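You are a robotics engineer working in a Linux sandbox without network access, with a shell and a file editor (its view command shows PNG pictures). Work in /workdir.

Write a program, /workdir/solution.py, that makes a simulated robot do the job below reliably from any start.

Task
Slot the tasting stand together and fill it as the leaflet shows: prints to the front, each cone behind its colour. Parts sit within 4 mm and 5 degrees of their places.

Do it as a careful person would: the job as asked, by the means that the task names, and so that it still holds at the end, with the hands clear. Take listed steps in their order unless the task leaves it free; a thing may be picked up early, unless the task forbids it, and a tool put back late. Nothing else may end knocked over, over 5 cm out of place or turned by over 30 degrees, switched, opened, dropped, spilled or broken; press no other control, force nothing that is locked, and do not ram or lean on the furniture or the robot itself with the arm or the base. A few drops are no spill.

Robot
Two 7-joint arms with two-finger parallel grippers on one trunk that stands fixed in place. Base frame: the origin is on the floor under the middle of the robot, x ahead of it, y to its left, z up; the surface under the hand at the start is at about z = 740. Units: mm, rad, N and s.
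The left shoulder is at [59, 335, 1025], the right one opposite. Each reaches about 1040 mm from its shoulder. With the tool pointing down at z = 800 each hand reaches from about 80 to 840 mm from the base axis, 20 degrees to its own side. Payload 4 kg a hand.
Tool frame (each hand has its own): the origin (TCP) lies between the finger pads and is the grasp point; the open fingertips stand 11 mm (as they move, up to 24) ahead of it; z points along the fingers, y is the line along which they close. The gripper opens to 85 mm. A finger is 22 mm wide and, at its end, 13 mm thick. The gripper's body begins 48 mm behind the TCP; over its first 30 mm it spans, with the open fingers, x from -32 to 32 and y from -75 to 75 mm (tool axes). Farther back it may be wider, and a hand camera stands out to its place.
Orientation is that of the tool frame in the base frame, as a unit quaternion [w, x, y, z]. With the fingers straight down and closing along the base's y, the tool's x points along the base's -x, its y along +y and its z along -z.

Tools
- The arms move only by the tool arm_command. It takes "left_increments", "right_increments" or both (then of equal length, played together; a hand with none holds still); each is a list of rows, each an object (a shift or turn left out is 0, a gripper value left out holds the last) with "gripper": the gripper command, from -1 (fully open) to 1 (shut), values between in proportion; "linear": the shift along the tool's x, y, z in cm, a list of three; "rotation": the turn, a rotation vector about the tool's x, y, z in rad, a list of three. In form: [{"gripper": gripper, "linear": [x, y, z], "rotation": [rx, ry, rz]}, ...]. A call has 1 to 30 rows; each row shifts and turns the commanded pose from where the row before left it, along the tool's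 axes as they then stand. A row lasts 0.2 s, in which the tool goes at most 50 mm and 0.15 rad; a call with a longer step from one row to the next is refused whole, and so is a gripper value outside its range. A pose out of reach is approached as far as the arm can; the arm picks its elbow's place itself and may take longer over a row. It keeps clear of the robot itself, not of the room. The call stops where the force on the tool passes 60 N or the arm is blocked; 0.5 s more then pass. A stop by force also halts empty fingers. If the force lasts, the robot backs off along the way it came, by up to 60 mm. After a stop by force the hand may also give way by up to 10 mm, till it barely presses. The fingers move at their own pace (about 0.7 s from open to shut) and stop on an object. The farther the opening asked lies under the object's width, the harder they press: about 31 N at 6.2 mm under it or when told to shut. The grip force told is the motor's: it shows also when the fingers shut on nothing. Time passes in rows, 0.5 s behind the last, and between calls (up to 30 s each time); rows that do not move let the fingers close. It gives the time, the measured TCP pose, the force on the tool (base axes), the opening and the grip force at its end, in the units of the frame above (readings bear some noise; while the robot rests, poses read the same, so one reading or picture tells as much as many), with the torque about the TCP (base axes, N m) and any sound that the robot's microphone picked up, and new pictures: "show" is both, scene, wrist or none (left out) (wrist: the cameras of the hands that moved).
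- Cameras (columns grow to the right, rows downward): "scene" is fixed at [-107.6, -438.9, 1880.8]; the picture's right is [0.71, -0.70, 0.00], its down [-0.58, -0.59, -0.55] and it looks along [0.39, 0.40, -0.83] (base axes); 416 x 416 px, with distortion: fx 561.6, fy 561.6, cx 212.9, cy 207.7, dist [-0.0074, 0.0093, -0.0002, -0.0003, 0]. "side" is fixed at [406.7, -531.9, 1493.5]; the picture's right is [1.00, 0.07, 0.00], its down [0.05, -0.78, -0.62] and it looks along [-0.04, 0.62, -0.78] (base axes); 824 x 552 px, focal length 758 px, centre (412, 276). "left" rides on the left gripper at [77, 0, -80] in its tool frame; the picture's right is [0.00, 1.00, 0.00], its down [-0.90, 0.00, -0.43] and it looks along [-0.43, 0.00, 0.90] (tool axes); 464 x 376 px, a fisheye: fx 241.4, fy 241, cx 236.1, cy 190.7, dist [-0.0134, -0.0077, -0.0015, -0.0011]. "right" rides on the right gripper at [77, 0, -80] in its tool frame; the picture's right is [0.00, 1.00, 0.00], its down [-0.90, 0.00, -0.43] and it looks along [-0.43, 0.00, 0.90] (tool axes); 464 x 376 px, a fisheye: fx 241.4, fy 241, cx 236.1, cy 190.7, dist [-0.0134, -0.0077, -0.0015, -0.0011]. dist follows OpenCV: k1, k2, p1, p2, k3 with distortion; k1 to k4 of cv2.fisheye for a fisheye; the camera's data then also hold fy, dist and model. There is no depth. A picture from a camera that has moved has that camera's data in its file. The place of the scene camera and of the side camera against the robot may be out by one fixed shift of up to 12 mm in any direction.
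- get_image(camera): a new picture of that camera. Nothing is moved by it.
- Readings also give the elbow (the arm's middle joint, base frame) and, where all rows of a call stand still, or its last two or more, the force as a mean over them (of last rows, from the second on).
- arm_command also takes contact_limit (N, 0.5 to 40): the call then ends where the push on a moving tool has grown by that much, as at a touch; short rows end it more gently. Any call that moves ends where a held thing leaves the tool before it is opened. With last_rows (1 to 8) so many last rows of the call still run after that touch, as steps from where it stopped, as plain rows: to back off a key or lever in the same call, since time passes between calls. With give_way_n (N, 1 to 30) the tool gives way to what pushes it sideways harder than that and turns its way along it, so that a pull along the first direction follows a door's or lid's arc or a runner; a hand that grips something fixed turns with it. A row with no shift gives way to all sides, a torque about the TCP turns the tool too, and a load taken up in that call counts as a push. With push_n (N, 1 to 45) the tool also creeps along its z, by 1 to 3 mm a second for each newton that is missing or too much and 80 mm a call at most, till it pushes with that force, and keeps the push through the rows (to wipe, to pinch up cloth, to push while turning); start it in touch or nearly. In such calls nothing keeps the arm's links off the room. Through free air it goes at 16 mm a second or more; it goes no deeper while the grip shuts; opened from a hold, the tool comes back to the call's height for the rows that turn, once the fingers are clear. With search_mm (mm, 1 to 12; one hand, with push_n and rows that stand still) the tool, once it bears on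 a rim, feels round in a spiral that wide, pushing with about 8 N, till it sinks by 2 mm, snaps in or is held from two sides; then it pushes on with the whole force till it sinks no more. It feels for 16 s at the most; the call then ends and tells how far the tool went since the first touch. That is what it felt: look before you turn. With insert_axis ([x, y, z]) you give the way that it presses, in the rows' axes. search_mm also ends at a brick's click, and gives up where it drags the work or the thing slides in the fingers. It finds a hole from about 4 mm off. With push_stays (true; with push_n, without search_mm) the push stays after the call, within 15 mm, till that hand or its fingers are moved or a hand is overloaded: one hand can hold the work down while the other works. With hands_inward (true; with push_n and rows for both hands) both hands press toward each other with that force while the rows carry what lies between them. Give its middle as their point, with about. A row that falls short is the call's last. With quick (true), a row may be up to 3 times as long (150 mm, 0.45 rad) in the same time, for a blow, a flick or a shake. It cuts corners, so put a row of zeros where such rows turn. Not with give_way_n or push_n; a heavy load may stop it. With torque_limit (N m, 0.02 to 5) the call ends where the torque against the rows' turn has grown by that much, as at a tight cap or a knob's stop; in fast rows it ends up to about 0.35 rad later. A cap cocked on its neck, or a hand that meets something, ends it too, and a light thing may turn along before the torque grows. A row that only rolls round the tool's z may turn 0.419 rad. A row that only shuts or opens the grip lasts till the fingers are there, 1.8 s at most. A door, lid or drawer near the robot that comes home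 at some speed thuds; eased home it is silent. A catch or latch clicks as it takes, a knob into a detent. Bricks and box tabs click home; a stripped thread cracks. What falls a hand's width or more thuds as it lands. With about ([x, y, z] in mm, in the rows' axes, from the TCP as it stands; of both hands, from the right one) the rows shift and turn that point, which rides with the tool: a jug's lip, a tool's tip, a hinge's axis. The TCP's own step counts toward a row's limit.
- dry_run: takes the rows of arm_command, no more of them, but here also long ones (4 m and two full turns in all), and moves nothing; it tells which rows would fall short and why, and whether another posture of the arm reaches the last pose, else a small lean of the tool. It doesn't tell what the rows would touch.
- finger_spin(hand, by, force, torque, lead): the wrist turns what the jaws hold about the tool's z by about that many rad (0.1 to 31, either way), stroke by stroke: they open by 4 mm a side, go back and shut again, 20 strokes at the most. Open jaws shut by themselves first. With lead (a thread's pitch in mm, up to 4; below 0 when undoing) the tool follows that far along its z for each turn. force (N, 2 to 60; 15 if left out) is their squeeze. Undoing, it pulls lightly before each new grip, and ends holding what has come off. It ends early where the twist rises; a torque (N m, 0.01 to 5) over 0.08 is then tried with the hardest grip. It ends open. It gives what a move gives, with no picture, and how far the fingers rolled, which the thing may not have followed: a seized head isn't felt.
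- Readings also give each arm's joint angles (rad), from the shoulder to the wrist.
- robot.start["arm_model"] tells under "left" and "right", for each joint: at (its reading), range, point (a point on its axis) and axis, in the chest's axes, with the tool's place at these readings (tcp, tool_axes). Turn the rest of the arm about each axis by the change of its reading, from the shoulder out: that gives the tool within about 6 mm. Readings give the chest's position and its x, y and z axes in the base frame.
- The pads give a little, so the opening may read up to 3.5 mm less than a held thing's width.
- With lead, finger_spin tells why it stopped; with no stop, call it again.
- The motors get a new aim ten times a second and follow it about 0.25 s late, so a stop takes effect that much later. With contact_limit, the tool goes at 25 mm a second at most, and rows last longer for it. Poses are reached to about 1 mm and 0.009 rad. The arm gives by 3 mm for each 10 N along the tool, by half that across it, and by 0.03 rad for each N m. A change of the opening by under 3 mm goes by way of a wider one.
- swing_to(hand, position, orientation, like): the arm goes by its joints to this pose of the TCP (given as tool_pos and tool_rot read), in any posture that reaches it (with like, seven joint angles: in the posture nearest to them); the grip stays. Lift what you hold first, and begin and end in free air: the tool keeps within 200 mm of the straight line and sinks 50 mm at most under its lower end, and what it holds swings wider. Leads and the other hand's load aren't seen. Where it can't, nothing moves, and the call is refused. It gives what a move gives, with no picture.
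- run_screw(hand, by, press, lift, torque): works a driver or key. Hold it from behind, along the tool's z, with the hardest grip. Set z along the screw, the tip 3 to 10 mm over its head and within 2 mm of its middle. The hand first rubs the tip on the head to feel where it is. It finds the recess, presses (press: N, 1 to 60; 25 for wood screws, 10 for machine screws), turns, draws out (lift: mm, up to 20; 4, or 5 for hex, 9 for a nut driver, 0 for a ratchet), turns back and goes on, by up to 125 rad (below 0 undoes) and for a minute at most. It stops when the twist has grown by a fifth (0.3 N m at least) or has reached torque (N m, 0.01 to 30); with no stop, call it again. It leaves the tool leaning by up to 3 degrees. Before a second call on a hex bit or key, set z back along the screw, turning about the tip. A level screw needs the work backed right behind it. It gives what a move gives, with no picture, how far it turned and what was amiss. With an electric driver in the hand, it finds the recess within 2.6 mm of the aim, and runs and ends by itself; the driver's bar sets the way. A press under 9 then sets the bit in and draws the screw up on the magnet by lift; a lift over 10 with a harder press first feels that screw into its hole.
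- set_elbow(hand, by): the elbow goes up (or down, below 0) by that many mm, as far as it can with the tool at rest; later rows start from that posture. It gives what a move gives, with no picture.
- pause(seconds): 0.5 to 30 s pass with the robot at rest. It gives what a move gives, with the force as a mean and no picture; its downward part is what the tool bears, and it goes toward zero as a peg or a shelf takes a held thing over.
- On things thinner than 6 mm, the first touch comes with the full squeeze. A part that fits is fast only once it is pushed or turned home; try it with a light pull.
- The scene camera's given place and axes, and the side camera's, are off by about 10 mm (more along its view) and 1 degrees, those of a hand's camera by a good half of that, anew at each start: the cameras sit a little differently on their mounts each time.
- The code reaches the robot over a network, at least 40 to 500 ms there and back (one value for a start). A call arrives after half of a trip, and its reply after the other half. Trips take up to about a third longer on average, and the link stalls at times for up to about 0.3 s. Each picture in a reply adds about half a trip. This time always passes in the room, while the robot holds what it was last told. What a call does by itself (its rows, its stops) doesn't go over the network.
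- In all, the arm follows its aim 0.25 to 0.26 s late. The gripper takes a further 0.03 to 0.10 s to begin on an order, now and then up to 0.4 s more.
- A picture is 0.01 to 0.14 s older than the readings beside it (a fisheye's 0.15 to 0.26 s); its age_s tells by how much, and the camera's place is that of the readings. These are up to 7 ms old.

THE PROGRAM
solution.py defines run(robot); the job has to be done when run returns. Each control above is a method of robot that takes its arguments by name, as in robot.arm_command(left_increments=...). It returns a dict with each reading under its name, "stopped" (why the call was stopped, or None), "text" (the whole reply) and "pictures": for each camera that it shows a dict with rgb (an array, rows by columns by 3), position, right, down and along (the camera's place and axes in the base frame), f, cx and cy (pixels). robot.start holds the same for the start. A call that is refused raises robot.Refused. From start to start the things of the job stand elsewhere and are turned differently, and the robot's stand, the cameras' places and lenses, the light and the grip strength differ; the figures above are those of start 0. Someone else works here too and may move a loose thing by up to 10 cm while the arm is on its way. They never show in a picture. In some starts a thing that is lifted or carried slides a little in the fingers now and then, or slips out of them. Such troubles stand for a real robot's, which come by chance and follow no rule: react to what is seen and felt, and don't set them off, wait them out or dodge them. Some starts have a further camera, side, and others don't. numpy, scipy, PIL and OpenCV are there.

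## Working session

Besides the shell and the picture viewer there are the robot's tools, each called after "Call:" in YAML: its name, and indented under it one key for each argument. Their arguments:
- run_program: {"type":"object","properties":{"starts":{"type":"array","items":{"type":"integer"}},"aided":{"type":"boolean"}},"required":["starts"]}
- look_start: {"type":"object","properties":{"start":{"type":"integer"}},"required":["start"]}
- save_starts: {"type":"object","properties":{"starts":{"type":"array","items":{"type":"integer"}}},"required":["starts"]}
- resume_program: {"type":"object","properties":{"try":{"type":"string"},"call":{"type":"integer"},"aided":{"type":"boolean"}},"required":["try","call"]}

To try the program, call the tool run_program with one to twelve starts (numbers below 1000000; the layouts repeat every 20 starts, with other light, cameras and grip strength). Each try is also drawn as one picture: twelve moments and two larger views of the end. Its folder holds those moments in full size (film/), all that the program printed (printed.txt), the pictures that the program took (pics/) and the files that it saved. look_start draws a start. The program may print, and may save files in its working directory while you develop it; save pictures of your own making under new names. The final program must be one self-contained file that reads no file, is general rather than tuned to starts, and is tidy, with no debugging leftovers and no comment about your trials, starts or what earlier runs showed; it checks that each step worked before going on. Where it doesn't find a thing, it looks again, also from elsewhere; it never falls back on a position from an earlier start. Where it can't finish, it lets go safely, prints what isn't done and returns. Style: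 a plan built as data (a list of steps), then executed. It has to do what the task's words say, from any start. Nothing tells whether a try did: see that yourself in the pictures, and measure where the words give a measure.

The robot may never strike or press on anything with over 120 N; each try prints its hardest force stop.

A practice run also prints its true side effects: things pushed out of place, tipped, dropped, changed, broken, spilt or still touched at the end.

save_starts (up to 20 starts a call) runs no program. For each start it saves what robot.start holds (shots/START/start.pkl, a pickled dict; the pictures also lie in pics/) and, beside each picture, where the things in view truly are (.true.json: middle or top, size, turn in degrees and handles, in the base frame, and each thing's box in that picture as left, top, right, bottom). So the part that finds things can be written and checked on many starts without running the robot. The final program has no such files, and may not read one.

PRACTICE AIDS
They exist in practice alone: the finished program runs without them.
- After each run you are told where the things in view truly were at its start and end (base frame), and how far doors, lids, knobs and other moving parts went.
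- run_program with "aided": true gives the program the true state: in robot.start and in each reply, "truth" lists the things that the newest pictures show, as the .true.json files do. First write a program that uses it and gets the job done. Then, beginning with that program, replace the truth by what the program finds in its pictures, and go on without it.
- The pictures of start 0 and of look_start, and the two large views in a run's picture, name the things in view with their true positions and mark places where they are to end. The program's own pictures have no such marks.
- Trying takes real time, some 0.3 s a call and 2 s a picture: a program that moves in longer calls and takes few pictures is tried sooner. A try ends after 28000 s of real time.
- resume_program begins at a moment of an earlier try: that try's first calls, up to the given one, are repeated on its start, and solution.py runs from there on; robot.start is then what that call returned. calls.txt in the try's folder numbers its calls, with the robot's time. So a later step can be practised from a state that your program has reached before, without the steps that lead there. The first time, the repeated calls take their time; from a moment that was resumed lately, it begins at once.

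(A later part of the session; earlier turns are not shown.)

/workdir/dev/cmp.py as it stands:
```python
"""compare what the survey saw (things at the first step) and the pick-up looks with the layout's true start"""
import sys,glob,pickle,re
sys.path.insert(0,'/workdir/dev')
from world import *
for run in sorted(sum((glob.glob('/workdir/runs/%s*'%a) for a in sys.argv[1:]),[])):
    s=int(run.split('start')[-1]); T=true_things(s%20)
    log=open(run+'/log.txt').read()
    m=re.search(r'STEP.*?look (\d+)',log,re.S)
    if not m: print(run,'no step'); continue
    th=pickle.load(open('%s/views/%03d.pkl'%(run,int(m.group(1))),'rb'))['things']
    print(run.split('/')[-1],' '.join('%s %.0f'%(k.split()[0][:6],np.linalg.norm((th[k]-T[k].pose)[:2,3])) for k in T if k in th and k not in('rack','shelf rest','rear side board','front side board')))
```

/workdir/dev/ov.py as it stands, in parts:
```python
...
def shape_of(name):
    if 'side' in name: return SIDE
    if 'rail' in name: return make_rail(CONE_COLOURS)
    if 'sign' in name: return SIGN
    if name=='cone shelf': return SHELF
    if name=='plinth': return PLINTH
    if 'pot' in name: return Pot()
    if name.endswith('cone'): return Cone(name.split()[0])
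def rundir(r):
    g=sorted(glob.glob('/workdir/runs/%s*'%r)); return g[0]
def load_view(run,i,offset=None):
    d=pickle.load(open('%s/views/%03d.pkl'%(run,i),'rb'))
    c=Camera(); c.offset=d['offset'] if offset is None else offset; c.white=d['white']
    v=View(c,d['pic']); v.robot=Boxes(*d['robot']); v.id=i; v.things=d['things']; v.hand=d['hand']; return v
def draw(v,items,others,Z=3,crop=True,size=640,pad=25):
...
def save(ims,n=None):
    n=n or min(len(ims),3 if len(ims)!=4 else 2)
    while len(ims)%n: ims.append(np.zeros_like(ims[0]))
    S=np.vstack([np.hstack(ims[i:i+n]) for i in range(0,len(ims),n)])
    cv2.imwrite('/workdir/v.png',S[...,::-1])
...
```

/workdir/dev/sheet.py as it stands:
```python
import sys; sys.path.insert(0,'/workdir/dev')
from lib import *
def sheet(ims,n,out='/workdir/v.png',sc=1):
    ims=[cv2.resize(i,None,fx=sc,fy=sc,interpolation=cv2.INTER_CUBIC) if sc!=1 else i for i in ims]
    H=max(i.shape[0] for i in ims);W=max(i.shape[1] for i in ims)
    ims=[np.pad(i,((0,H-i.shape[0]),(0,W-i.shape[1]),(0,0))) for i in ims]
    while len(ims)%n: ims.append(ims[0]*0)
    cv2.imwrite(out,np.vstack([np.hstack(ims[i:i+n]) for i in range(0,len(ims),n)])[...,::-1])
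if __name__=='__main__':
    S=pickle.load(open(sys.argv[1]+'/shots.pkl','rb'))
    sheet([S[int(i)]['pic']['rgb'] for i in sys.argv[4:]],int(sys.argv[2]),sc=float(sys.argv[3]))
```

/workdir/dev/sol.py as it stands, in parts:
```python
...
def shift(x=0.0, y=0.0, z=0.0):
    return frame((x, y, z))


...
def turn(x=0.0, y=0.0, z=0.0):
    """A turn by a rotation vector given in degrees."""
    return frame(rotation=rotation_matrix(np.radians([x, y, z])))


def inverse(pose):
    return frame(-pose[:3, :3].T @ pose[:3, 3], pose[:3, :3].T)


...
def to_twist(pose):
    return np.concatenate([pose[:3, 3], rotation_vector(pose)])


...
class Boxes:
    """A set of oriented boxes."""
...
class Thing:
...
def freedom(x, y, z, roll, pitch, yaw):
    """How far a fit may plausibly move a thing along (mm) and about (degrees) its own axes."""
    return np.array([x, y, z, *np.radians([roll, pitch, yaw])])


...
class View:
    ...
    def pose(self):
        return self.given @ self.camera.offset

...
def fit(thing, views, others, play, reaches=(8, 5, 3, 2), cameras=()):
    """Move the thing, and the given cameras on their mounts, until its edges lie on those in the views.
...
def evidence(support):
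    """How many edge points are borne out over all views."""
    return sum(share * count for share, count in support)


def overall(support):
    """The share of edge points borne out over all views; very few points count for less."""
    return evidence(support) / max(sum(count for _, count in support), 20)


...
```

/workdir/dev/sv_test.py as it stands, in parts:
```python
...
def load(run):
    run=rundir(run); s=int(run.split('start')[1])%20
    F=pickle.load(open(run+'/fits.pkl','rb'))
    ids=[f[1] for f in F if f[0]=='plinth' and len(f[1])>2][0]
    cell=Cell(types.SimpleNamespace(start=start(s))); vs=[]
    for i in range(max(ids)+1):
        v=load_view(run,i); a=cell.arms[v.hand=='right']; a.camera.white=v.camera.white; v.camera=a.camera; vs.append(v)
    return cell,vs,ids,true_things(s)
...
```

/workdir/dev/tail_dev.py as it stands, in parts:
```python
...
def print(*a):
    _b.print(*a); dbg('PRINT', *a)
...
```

```bash
cd /workdir/dev; cat p7_hands.py; cat tail_dev.py build.py ed.py ex.sh
```

```text
# ---------------------------------------------------------------- keeping track

IN_HAND = freedom(4, 0.7, 4, 1, 4, 0.7)
IN_SEAT = freedom(3, 3, 3, 3, 3, 1)
ROUND_IN_SEAT = freedom(3, 3, 3, 3, 3, 0.01)


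def track_stand(cell, views):
    """Follow the plinth, and with it all that stands on it."""
    plinth = cell.things["plinth"]
    before = plinth.pose
    if not borne_out(cell, plinth, views, freedom(3, 3, 0.01, 0.001, 0.001, 1), least=0.4):
        raise Moved("plinth")
    for name in cell.placed:
        cell.things[name].pose = plinth.pose @ inverse(before) @ cell.things[name].pose


def track_load(cell, arm, views):
    """Follow the held part, which may have slid or turned between the pads."""
    part = arm.load
    pads = shift(*carry(arm.grip, (0, 0, 12)))
    guesses = [shift(z=-slide) @ part.pose @ pads @ turn(y=pitch) @ inverse(pads)
               for slide in (0, 6, 12, 18, 24, -8) for pitch in (0, -6, 6)]
    if not borne_out(cell, part, views, IN_HAND, guesses[1:], 0.45):
        raise Trouble("can't make out the %s in the hand" % part.name)
    arm.grip = inverse(part.pose) @ arm.tool


def post_watcher(cell, arm, target):
    """Bring the other hand to where its camera looks at the held part along the closing line."""
    watcher, part = cell.other(arm), arm.load
    middle = carry(part.pose, (0, 0, 0))
    screens = Boxes.join([cell.screens(part), arm.boxes()])
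    marks = carry(part.pose, part.shape.edges(carry(inverse(part.pose), watcher.tool[:3, 3]))[0])[::3]
    ranked = []
    for yaw in range(0, 360, 15):
        for lean in (10, 25, 40):
            for distance in (230, 280, 340):
                tool = cell.aim(watcher, middle, distance, yaw, lean)
                eye = carry(tool, MOUNT[:3, 3])
                if 330 < watcher.stretch(tool) < 700 and tool[2, 3] > TABLE + 90:
                    way, swing = gap(watcher.tool, tool)
                    ranked.append((distance / 250 - 2.5 * min(abs(unit(middle - eye) @ part.pose[:3, 1]), 0.75)
                                   + way / 1500 + swing / 600 + 3 * screens.hide(eye, marks).mean(), tool))
    ranked.sort(key=lambda pair: pair[0])
    cell.open_safely(watcher, FULL_OPENING)
    hand = gripper_boxes(FULL_OPENING)
    sweep = Boxes.join(hand.at(shift(z=z) @ target @ arm.grip) for z in (0, 60))
    tools = [tool for _, tool in ranked if hand.at(tool).clearance(sweep) > 20]
    return [watcher] if cell.go_to_any(watcher, tools, (watcher,)) else []


# ---------------------------------------------------------------- picking up and putting down

FEELERS = ((0, 0), (0, 0), (0, 1), (0, -1), (1, 0), (-1, 0), (0.9, 0.9), (-0.9, -0.9), (0.9, -0.9), (-0.9, 0.9))


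def approach(cell, step, choice):
    """Come down on the part, looking at it first from over the tall things and then from close by."""
    arm, part = choice.arm, cell.things[step.part]
    hold = part.pose @ choice.grip
    highs = [rise for rise in np.arange(TALL_THINGS + 40 - hold[2, 3], choice.standoff + 20, -20)
             if arm.stretch(shift(z=rise) @ hold) < LONGEST_REACH - 5]
    for rise in highs[:1] + [choice.standoff]:
        goal = shift(z=rise) @ part.pose @ choice.grip
        if highs and rise == choice.standoff:
            cell.settle(arm, goal, 3.0)
        else:
            cell.travel(arm, goal)
        views = [cell.look(arm)]
        guesses = [shift(*offset) @ part.pose for offset in disc(9, 0, 6)]
        if not borne_out(cell, part, views, step.kind.play, guesses, 0.45):
            raise Moved(part.name)
    for name in set(RACK_BOARDS) - cell.placed - {part.name} if part.name in RACK_BOARDS else ():
        borne_out(cell, cell.things[name], views, IN_RACK)


def pick_up(cell, step, choice):
    arm, kind, part = choice.arm, step.kind, cell.things[step.part]
    part.pose = part.pose @ choice.take
    cell.open_safely(arm, kind.gape)
    approach(cell, step, choice)
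    hold = part.pose @ choice.grip
    hand, obstacles = gripper_boxes(kind.gape), cell.obstacles(part)
    over = shift(z=choice.standoff - 19) @ hold
    wide = evasion(over, hand, obstacles, 8.0)[1]
    aside = evasion(hold, hand, obstacles, finger_play(kind))[1]
    cell.settle(arm, shift(z=19) @ over @ shift(y=wide), 2.0)
    cell.settle(arm, over @ shift(y=wide), 1.5)
    cell.settle(arm, over @ shift(y=aside), 0.6)
    if cell.nudge(arm, (0, 0, hold[2, 3] - arm.tool[2, 3]), 3.0, contact_limit=5):
        raise Blocked("the fingers met something beside the " + part.name)
    rows = rows_through(arm.tool, between(arm.tool, frame(hold[:3, 3], arm.tool[:3, :3]), step=1.0))
    rows[0]["gripper"] = gripper_value(kind.width + 3)
    cell.command(arm, rows + [{}, {"gripper": 1}, {}, {}])
    if not kind.width - 4.5 < arm.opening < kind.width + 2.5:
        cell.set_opening(arm, kind.gape)
        raise Moved(part.name)
    grip = inverse(part.pose) @ arm.tool
    grip[1, 3] = 0.0
    arm.load, arm.kind, arm.grip, arm.source = part, kind, grip, part.pose
    if cell.nudge(arm, (0, 0, kind.lift), 4.0, contact_limit=12):
        put_back(cell, arm)
        raise Trouble("the %s doesn't come free" % part.name)


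def seat_pose(cell, step, seat, views):
    """Where the part is to go: what hangs on the side boards goes by how they lean."""
    plinth = cell.things["plinth"]
    if step.kind not in (RAIL_KIND, SHELF_KIND, SIGN_KIND):
        return plinth.pose @ seat
    leans = []
    for side in (thing for thing in cell.things.values() if thing.shape is SIDE):
        borne_out(cell, side, views, freedom(0.5, 0.3, 0.5, 2, 0.2, 0.3), reaches=(5, 3, 2))
        x = carry(inverse(plinth.pose) @ side.pose, (0, 0, SHOULDER))[0]
        leans.append(x - math.copysign(SLOT_X, x))
    dbg('   leans', np.round(leans, 2))
    return plinth.pose @ shift(x=np.mean(leans)) @ seat


def line_up(cell, step, choice, lookers, feeler):
    """Hold the part just over its seat, correcting by what the cameras see; returns the seat."""
    arm = choice.arm
    for _ in range(4):
        views = [cell.look(looker) for looker in lookers]
        track_stand(cell, views)
        track_load(cell, arm, views)
        target = seat_pose(cell, step, choice.seat, views) @ shift(*feeler)
        hover = shift(z=step.kind.depth + 3.5) @ target
        distance, angle = gap(arm.load.pose, hover)
        dbg('   off', to_twist(inverse(hover) @ arm.load.pose) * [1, 1, 1, 57.3, 57.3, 57.3])
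        cell.settle(arm, hover @ arm.grip, 0.3 if distance < 6 else 1.0, inverse(arm.grip)[:3, 3])
        if distance < 3 and angle < 1.0:
            break
    return target


def lower(cell, step, arm, target):
    """Let the part down and tell whether it got to its seat; if not, lift it off again."""
    kind, part = step.kind, arm.load
    if not kind.press:
        early = release_height(target @ arm.grip, kind, cell.obstacles(part))
        dbg('   early', early)
        for height in (12, 1):
            cell.settle(arm, shift(z=early + height) @ target @ arm.grip, 0.5, inverse(arm.grip)[:3, 3])
        return True
    cell.nudge(arm, (0, 0, target[2, 3] - part.pose[2, 3] - 4), 1.5, contact_limit=kind.press)
    short = part.pose[2, 3] - target[2, 3]
    dbg('   short', round(short, 1), (inverse(target) @ part.pose)[:2, 3])
    if short < min(kind.depth / 2, 8):
        if short > 2.5:
            cell.nudge(arm, (0, 0, -short - 4), 1.5, contact_limit=1.5 * kind.press)
        return True
    cell.nudge(arm, (0, 0, kind.depth + 4 - short), 3.0)
    return False


def let_go(cell, arm):
    arm.load, kind = None, arm.kind
    cell.command(arm, [{"gripper": gripper_value(kind.width + 3.5)}, {}, {"gripper": gripper_value(kind.gape)}, {}])
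    cell.nudge(arm, (0, 0, kind.top - kind.height + kind.bites[0] + 15), 5.0, contact_limit=10)


def sits_right(cell, step, views):
    """Whether the views show the part in its seat."""
    part = cell.things[step.part]
    track_stand(cell, views)
    target = part.pose = cell.things["plinth"].pose @ step.seat
    guesses = [shift(z=z) @ target @ turn(y=pitch) for z in (6, 12, 20) for pitch in (0, -4, 4)]
    seen = borne_out(cell, part, views, ROUND_IN_SEAT if step.kind.symmetry is ANY_TURN else IN_SEAT, guesses, 0.45)
    middle = shift(z=step.kind.top / 2)
    distance, angle = gap(target @ middle, part.pose @ middle)
    dbg('   SEATED', part.name, seen, to_twist(inverse(target @ middle) @ part.pose @ middle) * [1, 1, 1, 57.3, 57.3, 57.3])
    return seen and distance < 3.2 and angle < 4


def put_down(cell, step, choice):
    arm = choice.arm
    target = cell.things["plinth"].pose @ choice.seat
    cell.travel(arm, shift(z=step.kind.depth + HOVER) @ target @ arm.grip)
    lookers = [arm] + post_watcher(cell, arm, target)
    if not any(lower(cell, step, arm, line_up(cell, step, choice, lookers, feeler)) for feeler in FEELERS):
        raise Trouble("the %s doesn't go in" % step.part)
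    let_go(cell, arm)
    if not sits_right(cell, step, [cell.look(looker) for looker in lookers]):
        raise Trouble("the %s doesn't sit right" % step.part)


def put_back(cell, arm):
    """Set the held part down where it came from, or else right where it is."""
    place, over = arm.source @ arm.grip, shift(z=arm.kind.lift + SLIDE)
    if np.linalg.norm((place - arm.tool)[:2, 3]) > 5 and cell.try_travel(arm, over @ place):
        cell.settle(arm, over @ place, 0.5)
    cell.nudge(arm, (0, 0, TABLE - arm.load.pose[2, 3]), 2.0, contact_limit=5)
    let_go(cell, arm)


# ---------------------------------------------------------------- the job

ATTEMPTS = 7


def draw_back(cell):
    """Raise the empty hands that are down among the things."""
    for arm in cell.arms:
        if not arm.load and arm.tool[2, 3] < TALL_THINGS + 40:
            cell.nudge(arm, (0, 0, 45), contact_limit=15)


def is_at_seat(cell, step):
    seat = cell.things["plinth"].pose @ step.seat
    return not cell.is_taken(step.part) and np.linalg.norm((cell.things[step.part].pose - seat)[:2, 3]) < 25


def recover(cell, step, trouble):
    """Take the hands back and find out where things are now. What slipped out may be back where it came from."""
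    draw_back(cell)
    if isinstance(trouble, Lost) and not is_at_seat(cell, step):
        cell.things[step.part].pose = trouble.source
    if isinstance(trouble, Moved):
        find_again(cell, trouble.name)


def perform(cell, step):
    """Do one step, looking and trying again where something goes wrong."""
    choice = trouble = None
    cell.placed.discard(step.part)
    for _ in range(ATTEMPTS):
        try:
            if trouble:
                recover(cell, step, trouble)
            if not (is_at_seat(cell, step) and sits_right(cell, step, look_around(cell, cell.things[step.part]))):
                if not cell.is_taken(step.part):
                    choice = choose(cell, step) or change_hands(cell, step)
                    dbg('   choice', choice.arm.name, round(choice.cost, 1), choice.grip[:3, 2], choice.standoff)
                    pick_up(cell, step, choice)
                put_down(cell, step, choice)
            cell.placed.add(step.part)
            return
        except Trouble as error:
            dbg('TROUBLE', repr(error))
            trouble = error
    raise trouble


def change_hands(cell, step):
    """Take the part to a halt on its way; returns how to go on from there."""
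    for seat in step.halts:
        halt = Step(step.part, step.kind, seat)
        if choose(cell, halt):
            perform(cell, halt)
            cell.placed.discard(step.part)
            choice = choose(cell, step)
            if choice:
                return choice
    raise Trouble("no hand can take the %s to its place" % step.part)


def inspect(cell, plan):
    """Look over the finished stand, and put right what has shifted if nothing rests on it."""
    views = look_around(cell, cell.things["cone shelf"])
    for step in plan:
        part = cell.things[step.part]
        in_sight = sum(len(visible_edges(view, part, cell.screens(part))[0]) for view in views) > 50
        if in_sight and not sits_right(cell, step, views):
            cell.placed.discard(step.part)
            if step.kind in (SIGN_KIND, CONE_KIND, POT_KIND):
                perform(cell, step)
            elif sits_right(cell, step, views + look_around(cell, part, 120)):
                cell.placed.add(step.part)


def withdraw(cell):
    """Set down what is still held and take both hands clear."""
    for arm in cell.arms * 2:
        try:
            if arm.load:
                put_back(cell, arm)
            cell.park(arm)
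        except Trouble:
            draw_back(cell)


def run(robot):
    cell, plan = Cell(robot), []
    try:
        plan = make_plan(cell, survey(cell))
        for step in plan:
            dbg('STEP', step.part)
            perform(cell, step)
        dbg('STEP inspect')
        inspect(cell, plan)
    except Trouble as trouble:
        print("Stopped: %s." % trouble)
    withdraw(cell)
    left = [step.part for step in plan if step.part not in cell.placed] if plan else ["all parts"]
    print("Not in place: %s." % ", ".join(left) if left else "The stand is built and filled.")


# ==== development hooks
import pickle as _pk, builtins as _b, traceback as _tb, os as _os
np.set_printoptions(suppress=True, precision=2, linewidth=200)
_LOG = None; _N = [0]; _CELL = [None]; _T0 = [time.time()]
def dbg(*a):
    global _LOG
    if _LOG is None: _LOG = open('log.txt', 'w')
    _b.print(*a, file=_LOG, flush=True)
def print(*a):
    _b.print(*a); dbg('PRINT', *a)
def _ps(p): return '[%.1f %.1f %.1f|%.1f t%.1f]' % (*p[:3, 3], heading(p), math.degrees(math.acos(min(1, abs(p[2, 2])))))
_look = Cell.look
def _look2(self, arm):
    v = _look(self, arm); v.id = _N[0]; _N[0] += 1; _CELL[0] = self
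    _os.makedirs('views', exist_ok=True)
    _pk.dump(dict(pic=v.lens, hand=arm.name, robot=(v.robot.centres, v.robot.halves, v.robot.axes), offset=arm.camera.offset, white=arm.camera.white,
                  things={k: t.pose for k, t in self.things.items()}), open('views/%03d.pkl' % v.id, 'wb'))
    dbg('look', v.id, arm.name, _ps(arm.tool)); return v
Cell.look = _look2
_fit = fit; _F = []
def fit(thing, views, others, play, *a, **k):
    p0 = thing.pose; s = _fit(thing, views, others, play, *a, **k)
    d = to_twist(inverse(p0) @ thing.pose); d[3:] = np.degrees(d[3:])
    dbg('  fit#%d' % len(_F), thing.name, [v.id for v in views], _ps(thing.pose), 'd', d.round(1), ' '.join('%.2f/%d' % x for x in s))
    _F.append((thing.name, [v.id for v in views], p0, thing.pose, (others.centres, others.halves, others.axes), play, [v.camera.offset for v in views]))
    _pk.dump(_F, open('fits.pkl', 'wb')); return s
_search = search
def search(views, marks, *a, **k):
    if len(a) > 3: return _search(views, marks, *a)
    t = time.process_time(); r = _search(views, marks, *a, **k); dbg('  search', marks[0][1], '%.2f' % r[0], _ps(r[1]), '%.1fs' % (time.process_time() - t)); return r
class _Proxy:
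    def __init__(s, r): s._r = r; s.start = r.start; s.Refused = r.Refused; s.n = 0
    def __getattr__(s, name):
        def call(**k):
            s.n += 1
            try: r = getattr(s._r, name)(**k)
            except s.Refused as e: dbg('REFUSED', name, e); raise
            if name not in ('get_image', 'dry_run'):
                h = k.get('hand') or ('left' if 'left_increments' in k else 'right')
                rows = k.get(h + '_increments', [])
                extra = [l for l in r['text'].split('\n') if not l.startswith(('left_', 'right_', 'time_s', 'chest', 'left joints', 'right joints'))]
                dbg('#%d %.0fs' % (s.n, r['time_s']), name[:5], h[0], len(rows), {a: b for a, b in k.items() if a in ('contact_limit', 'push_n', 'search_mm')} or '', r[h + '_tool_pos'], 'F', r[h + '_force'], 'T', r[h + '_torque'], 'w', r[h + '_grip_width'], r[h + '_grasp_force'],
                    'q', np.round(r[h + '_joint angles'], 1).tolist() if len(rows) > 8 or name != 'arm_command' else '', ' | '.join(extra).replace('the force on the tool changed by as much as was asked; the commanded pose now lies on the row\'s line, as far along as the tool got', 'touch')[:260])
            return r
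        return call
_run = run
def run(robot):
    try: _run(_Proxy(robot))
    except Exception: dbg(_tb.format_exc()); raise
    finally:
        c = _CELL[0]
        if c:
            for k, t in c.things.items(): dbg('END', k, _ps(t.pose))
            for a in c.arms: dbg('END mount', a.name, to_twist(a.camera.offset) * [1, 1, 1, 1e3, 1e3, 1e3], a.camera.white)
        dbg('END real %.0fs cpu %.0fs' % (time.time() - _T0[0], time.process_time()))
import glob,sys
src=''.join(open(f).read() for f in sorted(glob.glob('/workdir/dev/p[0-9]_*.py'))).rstrip()+'\n'
open('/workdir/dev/sol.py','w').write(src)
if 'final' in sys.argv: src=''.join(l for l in src.splitlines(True) if not l.lstrip().startswith('dbg('))
open('/workdir/solution.py','w').write(src+('' if 'final' in sys.argv else open('/workdir/dev/tail_dev.py').read()))
def sub(f,a,b):
    s=open(f).read(); assert s.count(a)==1,(f,a,s.count(a)); open(f,'w').write(s.replace(a,b))
def rep(f,a,b,new):
    """replace from a up to (not including) b"""
    s=open(f).read(); assert s.count(a)==1,(f,a,s.count(a)); i=s.index(a); j=s.index(b,i+len(a)) if b else len(s); open(f,'w').write(s[:i]+new+s[j:])
#!/bin/bash
# ex.sh RUN FROM N : log from pattern on, with long runs of fits cut short
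sed -n "/$2/,\$p" /workdir/runs/$1*/log.txt | awk '/fit#/{n++; if(n>2) next} /look/{n=0} {print}' | sed -E "s/ T \[[^]]*\]//; s/\{'contact_limit': ([0-9.]+)\}/L\1/; s/arm_c //; s/ q +$//" | cut -c1-${4:-170} | head -$3
```

```bash
cd /workdir; export OMP_NUM_THREADS=1; dev/ex.sh 016_start482 "STEP front" 75 190; python3 dev/cmp.py 016 2>&1 | tail -15 | cut -c1-220
```

```text
STEP front side board
   choice left 2.4 [ 0.  0. -1.] 56.0
#35 124s l 2  [370.5, 323.1, 952.3] F [0.7, -0.3, 0.0] w 14.3 0.0
#36 128s l 16  [417.6, 311.2, 919.0] F [0.1, 0.5, -0.8] w 14.3 0.0 q [-0.4, 0.3, -0.6, 2.0, 0.3, 0.9, -1.7] 
#37 129s l 2  [417.7, 311.3, 919.1] F [0.6, 0.1, -1.0] w 14.3 0.2
look 13 left [417.6 311.1 919.2|79.4 t0.3]
  fit#17 front side board [13] [416.1 311.6 745.6|-100.6 t0.5] d [-0.1 -0.9 -0.2 -0.6 -0.  -0.1] 0.91/141
#38 131s l 6 L6 [417.4, 312.6, 891.2] F [-0.6, -0.6, -0.2] w 14.3 0.0
#39 132s l 2  [417.4, 312.6, 891.3] F [0.1, 0.2, -0.4] w 14.3 0.1
look 14 left [417.3 312.4 891.6|79.4 t0.5]
  fit#18 front side board [14] [416.5 311.9 745.1|-100.6 t0.2] d [-0.3  0.4 -0.6  0.3  0.   0. ] 0.91/141
  fit#19 label rail [14] [375.2 320.0 745.8|-100.7 t0.1] d [-0.8 -0.7  0.  -0.2 -0.  -0.1] 0.98/55
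#40 134s l 5 L6 [417.1, 312.7, 869.1] F [0.4, -0.4, 0.2] w 14.3 0.2
#41 136s l 3 L6 [414.7, 311.9, 871.6] F [0.2, 0.5, 0.2] w 14.3 0.1
#42 137s l 3 L6 [414.1, 312.9, 871.3] F [0.1, -0.2, 0.2] w 14.3 0.0
#43 138s l 3 L6 [414.7, 312.0, 871.6] F [-0.1, 0.1, -0.3] w 14.3 0.0
#44 140s l 3 L6 [414.1, 312.9, 871.8] F [-0.5, -0.4, -0.8] w 14.3 0.0
#45 141s l 3 L6 [415.4, 312.2, 869.5] F [-0.7, -0.3, 0.0] w 14.3 0.1
#46 144s l 14 L5 [416.7, 311.6, 839.1] F [0.7, 0.9, 0.6] w 14.3 0.4 q [-0.3, 0.5, -0.5, 2.1, 0.4, 0.6, -1.8] stopped in row 13 (left hand): touch
TROUBLE Blocked('the fingers met something beside the front side board')
#47 147s l 11 L15 [416.6, 310.8, 883.7] F [-0.4, 1.1, 0.0] w 14.3 0.1 q [-0.4, 0.4, -0.5, 2.0, 0.3, 0.8, -1.7] 
   choice left 2.3 [ 0.  0. -1.] 56.0
#48 149s l 5  [416.5, 311.1, 921.0] F [-0.1, 0.0, 0.2] w 14.3 0.0
#49 150s l 2  [416.5, 311.1, 921.0] F [0.6, 0.4, 0.8] w 14.3 0.0
look 15 left [416.5 310.7 921.0|79.4 t0.2]
  fit#22 front side board [15] [416.6 311.9 744.9|-100.6 t0.2] d [ 0.   0.1 -0.1 -0.   0.  -0. ] 1.00/141
#50 153s l 6 L6 [416.4, 313.6, 889.3] F [-0.7, 0.3, 0.3] w 14.3 0.0
#51 154s l 2  [416.4, 313.6, 889.4] F [-0.3, -0.3, 0.6] w 14.3 0.0
look 16 left [416.3 313.4 889.6|79.4 t0.5]
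  fit#23 front side board [16] [416.1 311.7 744.9|-100.7 t0.5] d [ 0.2 -0.4 -0.1 -0.3 -0.  -0.1] 0.91/139
  fit#24 label rail [16] [375.0 320.0 745.8|-100.7 t0.2] d [ 0.  -0.1 -0.  -0.1  0.   0. ] 1.00/54
#52 156s l 5 L6 [418.2, 311.8, 870.8] F [-0.1, -0.6, -0.6] w 14.3 0.1
#53 157s l 3 L6 [414.5, 313.2, 869.7] F [-0.5, -0.1, -0.3] w 14.3 0.1
#54 159s l 3 L6 [414.8, 312.0, 871.7] F [-0.6, 0.5, -0.4] w 14.3 0.1
#55 162s l 15 L5 [414.0, 313.8, 834.5] F [0.0, -0.9, -0.2] w 14.3 0.0 q [-0.3, 0.5, -0.5, 2.1, 0.4, 0.6, -1.8] 
#56 165s l 8  [416.7, 310.8, 834.7] F [0.9, 0.2, 0.3] w 6.1 30.2
#57 168s l 10 L12 [416.7, 311.2, 867.3] F [0.5, -0.4, 0.1] w 6.1 30.0 q [-0.4, 0.4, -0.5, 2.0, 0.3, 0.8, -1.8] 
#58 180s r 22  [287.9, -639.9, 1090.5] F [-0.9, 0.2, 0.5] w 85.0 0.1 q [-1.2, 0.2, -0.4, 1.5, 0.1, 1.4, -0.0] 
#59 182s swing r 0  [287.9, -639.7, 1090.4] F [-0.3, 0.6, -0.5] w 85.0 0.0 q [-0.9, 0.2, 0.0, 1.5, 0.0, 1.4, 0.1] 
#60 189s l 30  [425.5, -39.6, 1003.2] F [-0.5, 0.5, -0.7] w 6.1 29.4 q [0.2, 0.8, -1.3, 1.2, 0.8, 1.6, 0.6] 
#61 192s l 14  [430.0, -152.6, 877.3] F [-0.1, 0.7, -0.2] w 6.1 29.4 q [0.5, 1.2, -1.3, 1.1, 1.1, 1.5, 1.6] 
#62 197s r 16  [428.5, -290.5, 989.2] F [0.6, 0.1, 0.3] w 85.0 0.0 q [-0.4, 0.3, -0.2, 1.8, -0.4, 1.2, -1.2] 
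#63 198s l 2  [430.0, -152.6, 877.4] F [-0.1, 0.2, 0.3] w 6.1 29.9
look 17 left [430.2 -153.1 877.7|-177.5 t0.1]
#64 199s r 2  [428.5, -290.6, 989.1] F [0.7, 0.2, -0.3] w 85.0 0.1
look 18 right [428.2 -289.6 989.2|-89.9 t24.9]
  fit#27 plinth [17, 18] [403.0 -38.8 740.0|-87.9 t0.0] d [ 0.2 -0.2 -0.  -0.  -0.  -0.1] 1.00/151 0.93/84
  fit#28 front side board [17, 18] [428.3 -153.0 786.7|2.5 t0.4] d [-1.   0.2 -0.9 -0.4 -0.1  0.2] 0.81/85 0.95/121
   off [ 2.56 -0.07 19.22 -0.38 -0.23  0.39]
#65 201s l 5 L6 [427.1, -153.7, 859.8] F [-0.7, 0.0, -0.8] w 6.1 30.5
#66 202s l 2  [427.0, -153.7, 859.7] F [-0.3, -0.9, -0.9] w 6.1 30.5
look 19 left [427.3 -154.1 859.7|-178.1 t0.5]
#67 203s r 2  [428.5, -290.6, 989.1] F [0.0, 1.1, 0.7] w 85.0 0.0
look 20 right [428.2 -289.6 989.2|-89.9 t24.9]
  fit#29 plinth [19, 20] [403.0 -38.7 740.0|-87.9 t0.0] d [-0.1  0.1 -0.  -0.  -0.  -0. ] 1.00/137 0.97/68
  fit#30 front side board [19, 20] [425.1 -153.1 768.7|2.0 t0.2] d [ 0.   0.1 -0.1  0.1  0.1  0.1] 0.86/86 0.94/120
   off [-0.71 -0.15  1.23  0.14  0.05 -0.1 ]
#68 205s l 3 L6 [427.0, -152.8, 858.4] F [0.5, 0.1, -0.5] w 6.1 30.2
#69 206s l 3 L6 [427.1, -153.9, 858.1] F [0.6, 0.3, -1.3] w 6.1 29.9
#70 208s l 3 L6 [428.3, -153.4, 858.8] F [0.6, -0.1, 0.3] w 6.1 29.7
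#71 209s l 3 L6 [427.1, -153.7, 858.3] F [-0.3, -0.9, -0.2] w 6.1 29.7
#72 213s l 17 L8 [426.1, -153.8, 839.9] F [-1.6, 1.7, 4.5] w 6.1 30.1 q [0.5, 1.2, -1.3, 1.1, 1.1, 1.5, 1.6] 
   short -0.1 [-1.71 -0.21]
#73 215s l 4  [426.5, -153.6, 839.7] F [0.9, -0.4, 0.0] w 14.2 0.0
#74 218s l 12 L10 [427.5, -154.3, 886.3] F [0.3, -1.5, 0.5] w 14.2 0.2 q [0.5, 1.2, -1.3, 1.0, 1.1, 1.6, 1.6] 
#75 220s l 2  [427.4, -154.3, 886.1] F [-0.3, 0.3, 0.1] w 14.2 0.0
look 21 left [427.2 -154.6 886.0|-178.2 t0.5]
#76 221s r 2  [428.5, -290.6, 989.1] F [1.3, 0.0, 0.3] w 85.0 0.1
look 22 right [428.2 -289.6 989.2|-89.9 t24.9]
  fit#31 plinth [21, 22] [401.9 -38.8 740.0|-88.2 t0.0] d [ 0.1 -1.1 -0.  -0.  -0.  -0.3] 1.00/156 0.95/83
  fit#32 front side board [21, 22] [424.2 -152.8 749.2|1.9 t0.3] d [ 0.1  0.3  0.3 -0.2 -0.2  0.1] 0.97/133 0.88/107
   SEATED front side board True [-0.1   0.48  0.26 -0.17 -0.23  0.05]
STEP rear side board
TROUBLE Trouble('no hand can take the rear side board to its place')
#77 224s l 11 L15 [427.7, -153.3, 930.4] F [-0.1, 0.3, -0.2] w 14.2 0.1 q [0.5, 1.1, -1.3, 1.0, 1.1, 1.6, 1.7] 
016_start1203 plinth 1 sign 1 label 1 cone 0 red 1 yellow 1 green 1 blue 1 carrie 0 toothp 1 leafle 4
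016_start140 plinth 1 sign 0 label 1 cone 1 red 1 yellow 1 green 0 blue 2 carrie 1 toothp 0 leafle 11
016_start20 plinth 1 sign 0 label 0 cone 1 red 1 yellow 1 green 1 blue 2 carrie 1 toothp 1 leafle 5
016_start25 plinth 0 sign 1 label 1 cone 1 red 0 yellow 1 green 0 blue 1 carrie 1 toothp 1 leafle 25
016_start30 plinth 1 sign 1 label 1 cone 0 red 0 yellow 1 green 1 blue 0 carrie 1 toothp 1 leafle 5
016_start300011 plinth 1 sign 0 label 1 cone 1 red 1 yellow 1 green 1 blue 1 carrie 1 toothp 2 leafle 6
016_start37 plinth 0 sign 1 label 1 cone 1 red 1 yellow 1 green 1 blue 1 carrie 1 toothp 1 leafle 7
016_start482 plinth 1 sign 1 label 2 cone 1 red 1 yellow 1 green 1 blue 0 carrie 0 toothp 1 leafle 2
016_start5516 plinth 1 sign 1 label 1 cone 1 red 2 yellow 0 green 2 blue 1 carrie 1 toothp 2 leafle 17
016_start6667 plinth 1 sign 1 label 1 cone 1 red 1 yellow 1 green 2 blue 1 carrie 1 toothp 1 leafle 11
016_start77419 plinth 1 sign 1 label 0 cone 1 red 0 yellow 1 green 1 blue 0 carrie 0 toothp 0 leafle 2
016_start910026 plinth 1 sign 0 label 0 cone 1 red 0 yellow 2 green 0 blue 1 carrie 0 toothp 2 leafle 3
```

```bash
cd /workdir; export OMP_NUM_THREADS=1; cat dev/ov.py; echo ------; cat dev/sv_test.py; echo -----; cat dev/fake.py | head -80; dev/ex.sh 016_start300011 "STEP green" 42 170 | tail -26
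```

```text
"""overlay: python3 ov.py RUN FIT [views...]  -> v.png (crop round the thing, zoomed)"""
import sys,pickle,glob
sys.path.insert(0,'/workdir/dev')
from sol import *
from sheet import sheet
def shape_of(name):
    if 'side' in name: return SIDE
    if 'rail' in name: return make_rail(CONE_COLOURS)
    if 'sign' in name: return SIGN
    if name=='cone shelf': return SHELF
    if name=='plinth': return PLINTH
    if 'pot' in name: return Pot()
    if name.endswith('cone'): return Cone(name.split()[0])
def rundir(r):
    g=sorted(glob.glob('/workdir/runs/%s*'%r)); return g[0]
def load_view(run,i,offset=None):
    d=pickle.load(open('%s/views/%03d.pkl'%(run,i),'rb'))
    c=Camera(); c.offset=d['offset'] if offset is None else offset; c.white=d['white']
    v=View(c,d['pic']); v.robot=Boxes(*d['robot']); v.id=i; v.things=d['things']; v.hand=d['hand']; return v
def draw(v,items,others,Z=3,crop=True,size=640,pad=25):
    im=cv2.resize(np.clip(v.rgb,0,255).astype(np.uint8),None,fx=Z,fy=Z,interpolation=cv2.INTER_CUBIC)
    allp=[]
    for thing,col in items:
        e=visible_edges(v,thing,others)
        if not len(e[0]): continue
        p=v.pixels(carry(thing.pose,e[0])); allp.append(p)
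        for x,y in p: cv2.circle(im,(int((x+.5)*Z*4-2),int((y+.5)*Z*4-2)),5,col,-1,cv2.LINE_AA,2)
    if crop and allp:
        p=np.vstack(allp); a=np.maximum(p.min(0)-pad,0)*Z; b=(p.max(0)+pad)*Z
        im=im[int(a[1]):int(b[1]),int(a[0]):int(b[0])]
    s=size/max(im.shape[:2]); im=cv2.resize(im,None,fx=s,fy=s,interpolation=cv2.INTER_AREA if s<1 else cv2.INTER_CUBIC)
    out=np.zeros((size,size,3),np.uint8); out[:im.shape[0],:im.shape[1]]=im
    cv2.putText(out,str(v.id),(5,20),0,0.7,(255,0,255),2)
    return out
def save(ims,n=None):
    n=n or min(len(ims),3 if len(ims)!=4 else 2)
    while len(ims)%n: ims.append(np.zeros_like(ims[0]))
    S=np.vstack([np.hstack(ims[i:i+n]) for i in range(0,len(ims),n)])
    cv2.imwrite('/workdir/v.png',S[...,::-1])
if __name__=='__main__':
    run=rundir(sys.argv[1]); F=pickle.load(open(run+'/fits.pkl','rb')); ims=[]
    for spec in sys.argv[2:]:
        if spec[0]=='v':   # a whole view with all things
            v=load_view(run,int(spec[1:])); ims.append(draw(v,[],None,crop=False)); continue
        k,*vs=spec.split(':')
        name,ids,p0,p1,oth,play,offs=F[int(k)]
        for i,off in zip(ids,offs):
            if vs and str(i) not in vs[0].split(','): continue
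            v=load_view(run,i,off)
            ims.append(draw(v,[(Thing(name,shape_of(name),p1),(0,255,255))],Boxes(*oth)))
    save(ims)
------
"""offline survey on recorded views: sv_test.py RUN..."""
from ov import *
from world import true_things,start
import types,sol,os
np.set_printoptions(suppress=True,precision=1,linewidth=200)
sol.dbg=lambda *a:(os.environ.get("V") and print(*a))
def load(run):
    run=rundir(run); s=int(run.split('start')[1])%20
    F=pickle.load(open(run+'/fits.pkl','rb'))
    ids=[f[1] for f in F if f[0]=='plinth' and len(f[1])>2][0]
    cell=Cell(types.SimpleNamespace(start=start(s))); vs=[]
    for i in range(max(ids)+1):
        v=load_view(run,i); a=cell.arms[v.hand=='right']; a.camera.white=v.camera.white; v.camera=a.camera; vs.append(v)
    return cell,vs,ids,true_things(s)
def err(t,T,sym=180):
    d=t.pose[:2,3]-T[t.name].pose[:2,3]; a=(heading(t.pose)-heading(T[t.name].pose)+sym/2)%sym-sym/2
    return '%s %.0f/%.1f'%(t.name[:6],np.linalg.norm(d),a)
if __name__=='__main__':
  for run in sys.argv[1:]:
    cell,vs,ids,T=load(run); t0=time.process_time()
    if os.environ.get('PERT'):
        rng=np.random.default_rng(int(os.environ['PERT']))
        for a in cell.arms:
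            d=from_twist(rng.normal(size=6)*[8,8,12,.005,.005,.005])
            for v in vs:
                if v.camera is a.camera: v.given=v.given@d
    f=find_plinth(cell,vs[:2],WORK_AREA); cell.things={t.name:t for t in f}
    it=iter([v for v in vs if v.id in ids]); cal=[v for v in vs if v.id in ids]
    cell.park=lambda a:1; left=[len(cal)]
    def go(a,p,m): left[0]-=1; return left[0]>=0
    cell.go_to_any=go; cell.look=lambda a: next(it)
    try: calibrate(cell)
    except Trouble as e: print(run,e); continue
    out=[err(cell.things['plinth'],T,360)]+[str(to_twist(a.camera.offset)[:3]) for a in cell.arms]
    if not os.environ.get('PERT'):
      x,y=far_edge(cell.things['plinth']),cell.things['plinth'].pose[1,3]
      for fd,area in ((find_leaflet,(x,x+200,y-120,y+120)),(find_rack,WORK_AREA),(find_shelf,WORK_AREA),(find_cones,WORK_AREA),(find_pot,WORK_AREA)):
        f=fd(cell,vs,area); cell.things.update((t.name,t) for t in f)
        out+=[err(t,T,180 if t.name in('cone shelf','carrier') else 360) if 'cone'!=t.name[-4:] and 'pot' not in t.name else err(t,T).split('/')[0] for t in f if t.name not in ('rack','shelf rest') and 'side' not in t.name and 'rail' not in t.name] or ['NO '+fd.__name__]
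    print(run,'; '.join(out),'%.0fs'%(time.process_time()-t0),flush=True)
-----
"""kinematic stand-in: checks plan + routes without vision or physics"""
import builtins,traceback,os
from world import *
import sol
VERB=os.environ.get('V')
sol.dbg=lambda *a: VERB and print(*a)
class Fake:
    class Refused(Exception): pass
    def __init__(s,st):
        s.start=st; s.arms={n:Arm(n,st) for n in ('left','right')}; s.t=0; s.calls=0; s.cell=None; s.worst=0
    def reply(s):
        r={'stopped':None,'text':'','time_s':s.t,'pictures':{}}
        for n,a in s.arms.items():
            x,y,z,w=Rotation.from_matrix(a.tool[:3,:3]).as_quat()
            r.update({n+'_tool_pos':a.tool[:3,3].copy(),n+'_tool_rot':[w,x,y,z],n+'_joint angles':a.joints.copy(),n+'_grip_width':a.opening,n+'_force':[0,0,0],n+'_torque':[0,0,0]})
        return r
    def arm_command(s,left_increments=None,right_increments=None,**k):
        s.calls+=1
        for n,rows in (('left',left_increments),('right',right_increments)):
            a=s.arms[n]
            assert rows is None or 0<len(rows)<=30
            for row in rows or []:
                l=np.array(row.get('linear',[0,0,0]))*10; r=np.array(row.get('rotation',[0,0,0]))
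                assert np.linalg.norm(l)<=50 and np.linalg.norm(r)<=0.15,row
                a.tool=a.tool@from_twist(np.r_[l,r]); j=a.follow(a.joints,a.tool,8)
                if j is None or a.to_limits(j)<0: print('   LIMIT',n,np.round(a.joints,2),a.stretch(a.tool))
                if j is not None: a.joints=j
                s.worst=max(s.worst,abs(a.joints[2]))
                if 'gripper' in row:
                    o=85*(1-row['gripper'])/2
                    if o<1:
                        near=min(s.cell.things.values(),key=lambda t:np.linalg.norm(carry(t.pose,(0,0,getattr(t.shape,'_h',999)))-a.tool[:3,3]))
                        o=near.shape._w
                    a.opening=o
                s.t+=.2
        s.t+=.8
        return s.reply()
    def swing_to(s,hand,position,orientation,like):
        s.arms[hand].joints=np.array(like); s.t+=3; return s.reply()
    def pause(s,seconds): return s.reply()
def setup(s,things=None):
    rb=Fake(start(s)); T=things or true_things(s)
    for t in T.values():
        for sh,h,w in ((SIDE,100,6),(SIGN,130,6),(SHELF,10,52)):
            sh._h,sh._w=h,w
        if t.name=='label rail': t.shape._h,t.shape._w=50,6
        if isinstance(t.shape,Cone): t.shape._h,t.shape._w=105,45
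        if isinstance(t.shape,Pot): t.shape._h,t.shape._w=45,28
    def survey(cell):
        rb.cell=cell; cell.things=T; cell.calibrated=True
        for a in cell.arms: cell.park(a)
        return CONE_COLOURS
    sol.survey=survey
    sol.Cell.look=lambda self,arm: None
    sol.fit=lambda *a,**k:[(1.0,100)]
    return rb
if __name__=='__main__':
    pw=sol.post_watcher
    for s in map(int,sys.argv[1:]):
        rb=setup(s); t=time.process_time(); W=[]
        def pw2(cell,arm,*a):
            r=pw(cell,arm,*a)
            W.append(arm.name[0]+('%.1f'%abs(unit(arm.load.pose[:3,3]-carry(r[0].tool,MOUNT[:3,3]))@arm.load.pose[:3,1]) if r else '-')); return r
        sol.post_watcher=pw2
        try: sol.run(rb); res='ok'
        except Exception as e: res=repr(e)+' '+' < '.join(f.name for f in traceback.extract_tb(e.__traceback__)[2:])
        print(s,res,' '.join(W),'sim %.0fs calls %d cpu %.0fs q3 %.1f'%(rb.t,rb.calls,time.process_time()-t,rb.worst),flush=True)
#232 645s r 6  [513.9, -283.9, 855.0] F [-0.6, 0.7, 2.7] w 45.5 36.1
#233 650s r 24 L12 [513.2, -283.9, 939.2] F [0.6, -0.7, -0.1] w 45.5 35.6 q [0.3, 0.5, 0.3, 1.6, -0.1, 1.1, -2.1] 
#234 663s l 25  [290.6, 639.5, 1092.3] F [-0.3, 0.4, 0.2] w 85.0 0.2 q [-0.9, 0.2, -0.0, 1.5, 0.0, 1.5, 0.1] 
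#235 670s r 30  [384.4, -79.2, 971.3] F [-0.8, -0.1, -0.4] w 44.8 34.2 q [0.4, 0.3, -0.3, 1.7, 0.1, 1.1, 0.2] 
#236 672s r 2  [384.6, -79.2, 971.4] F [-0.2, -0.5, -0.8] w 44.8 34.0
#237 677s l 23  [350.3, 51.6, 1000.7] F [-0.3, 0.6, 0.3] w 85.0 0.1 q [-0.2, 0.1, -0.5, 2.2, -1.0, 0.6, -1.4] 
#238 679s r 2  [384.6, -79.2, 971.4] F [-0.9, -0.6, 0.1] w 44.8 34.1
look 62 right [384.7 -79.8 971.6|56.1 t0.1]
#239 680s l 2  [350.1, 51.5, 1000.7] F [-0.5, -0.2, 0.1] w 85.0 0.2
look 63 left [349.9 52.1 1000.3|105.0 t39.9]
  fit#139 plinth [62, 63] [414.5 -79.9 740.0|145.8 t0.0] d [ 0.4  0.  -0.   0.   0.  -0.2] 0.97/74 0.94/116
  fit#140 green cone [62, 63] [383.6 -80.9 872.6|-124.2 t0.5] d [ 1.9 -0.1  0.5 -0.  -0.7  0. ] 0.23/61 0.33/48
   off [ 9.5   1.53 23.55  0.02 -6.91  0.06]
#240 684s r 5 L6 [380.9, -82.3, 949.6] F [0.2, -0.5, -0.3] w 44.8 33.9
#241 686s r 3 L6 [381.3, -79.8, 948.1] F [0.1, 0.4, -0.5] w 44.8 34.1
#242 687s r 2  [381.4, -79.8, 948.1] F [-0.1, 0.9, -0.9] w 44.8 34.6
look 64 right [381.3 -80.4 948.3|56.2 t6.9]
#243 688s l 2  [350.1, 51.5, 1000.7] F [-1.2, -0.8, 0.3] w 85.0 0.0
look 65 left [349.9 52.1 1000.3|105.0 t39.9]
  fit#158 plinth [64, 65] [414.6 -79.7 740.0|145.7 t0.0] d [ 0.  -0.2 -0.   0.   0.  -0. ] 0.96/83 0.95/117
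  fit#159 green cone [64, 65] [381.8 -80.2 847.6|-124.1 t0.4] d [ 0.1 -0.  -0.6  0.1  0.1  0. ] 0.45/65 0.55/51
   off [ 0.3  -0.27 -0.92  0.43  0.02  0.15]
#244 692s r 3 L6 [381.0, -79.0, 949.2] F [0.1, 0.2, -0.2] w 44.8 34.1
#245 693s r 3 L6 [381.1, -80.2, 948.1] F [0.6, -0.1, 0.7] w 44.8 34.4
#246 695s r 3 L6 [382.2, -80.0, 949.0] F [0.8, 0.6, -0.5] w 44.8 34.2
#247 696s r 3 L6 [381.2, -80.1, 950.0] F [-0.5, 0.3, 0.8] w 44.8 34.4
```

```bash
cd /workdir/dev; export OMP_NUM_THREADS=1; cat > cone_test.py <<'E'
from ov import *
np.set_printoptions(suppress=True,precision=1,linewidth=200)
run=rundir('016_start300011'); F=pickle.load(open(run+'/fits.pkl','rb'))
name,ids,p0,p1,oth,play,offs=F[140]
vs=[load_view(run,i,o) for i,o in zip(ids,offs)]
res=[]
pads=shift(z=100)
for roll in (0,-8,8):
  for pitch in (0,-8,8):
    t=Thing(name,shape_of(name),p0@pads@turn(x=roll,y=pitch)@inverse(pads))
    s=fit(t,vs,Boxes(*oth),freedom(8,8,4,4,4,0.01))
    d=to_twist(inverse(p0@pads)@t.pose@pads)*[1,1,1,57.3,57.3,57.3]
    print(roll,pitch,d,round(overall(s),2),round(evidence(s)))
    res.append((evidence(s),t))
t=max(res,key=lambda r:r[0])[1]
save([draw(v,[(t,(0,255,255))],Boxes(*oth),size=480) for v in vs])
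E
python3 cone_test.py
```

```text
0 0 [ 0.   0.5  0.9 -6.2  0.4  0. ] 0.76 87
0 -8 [-0.5 -0.3 -1.1  0.5 -7.6  0. ] 0.47 55
0 8 [-0.2  0.8 -0.4 -2.6  7.8  0.2] 0.37 43
-8 0 [ 0.   0.5  0.9 -6.2  0.4 -0. ] 0.78 88
-8 -8 [-2.3  1.6  1.4 -9.4 -5.9 -0.2] 0.48 55
-8 8 [ 1.   0.7 -1.1 -9.3  4.1  0.4] 0.62 71
8 0 [ 0.2 -1.  -0.1  7.4 -0.  -0. ] 0.25 28
8 -8 [ 0.3  0.3 -0.3  7.1 -8.1 -0.1] 0.33 37
8 8 [ 0.3 -0.1 -0.3  8.1  8.6  0. ] 0.22 26
```

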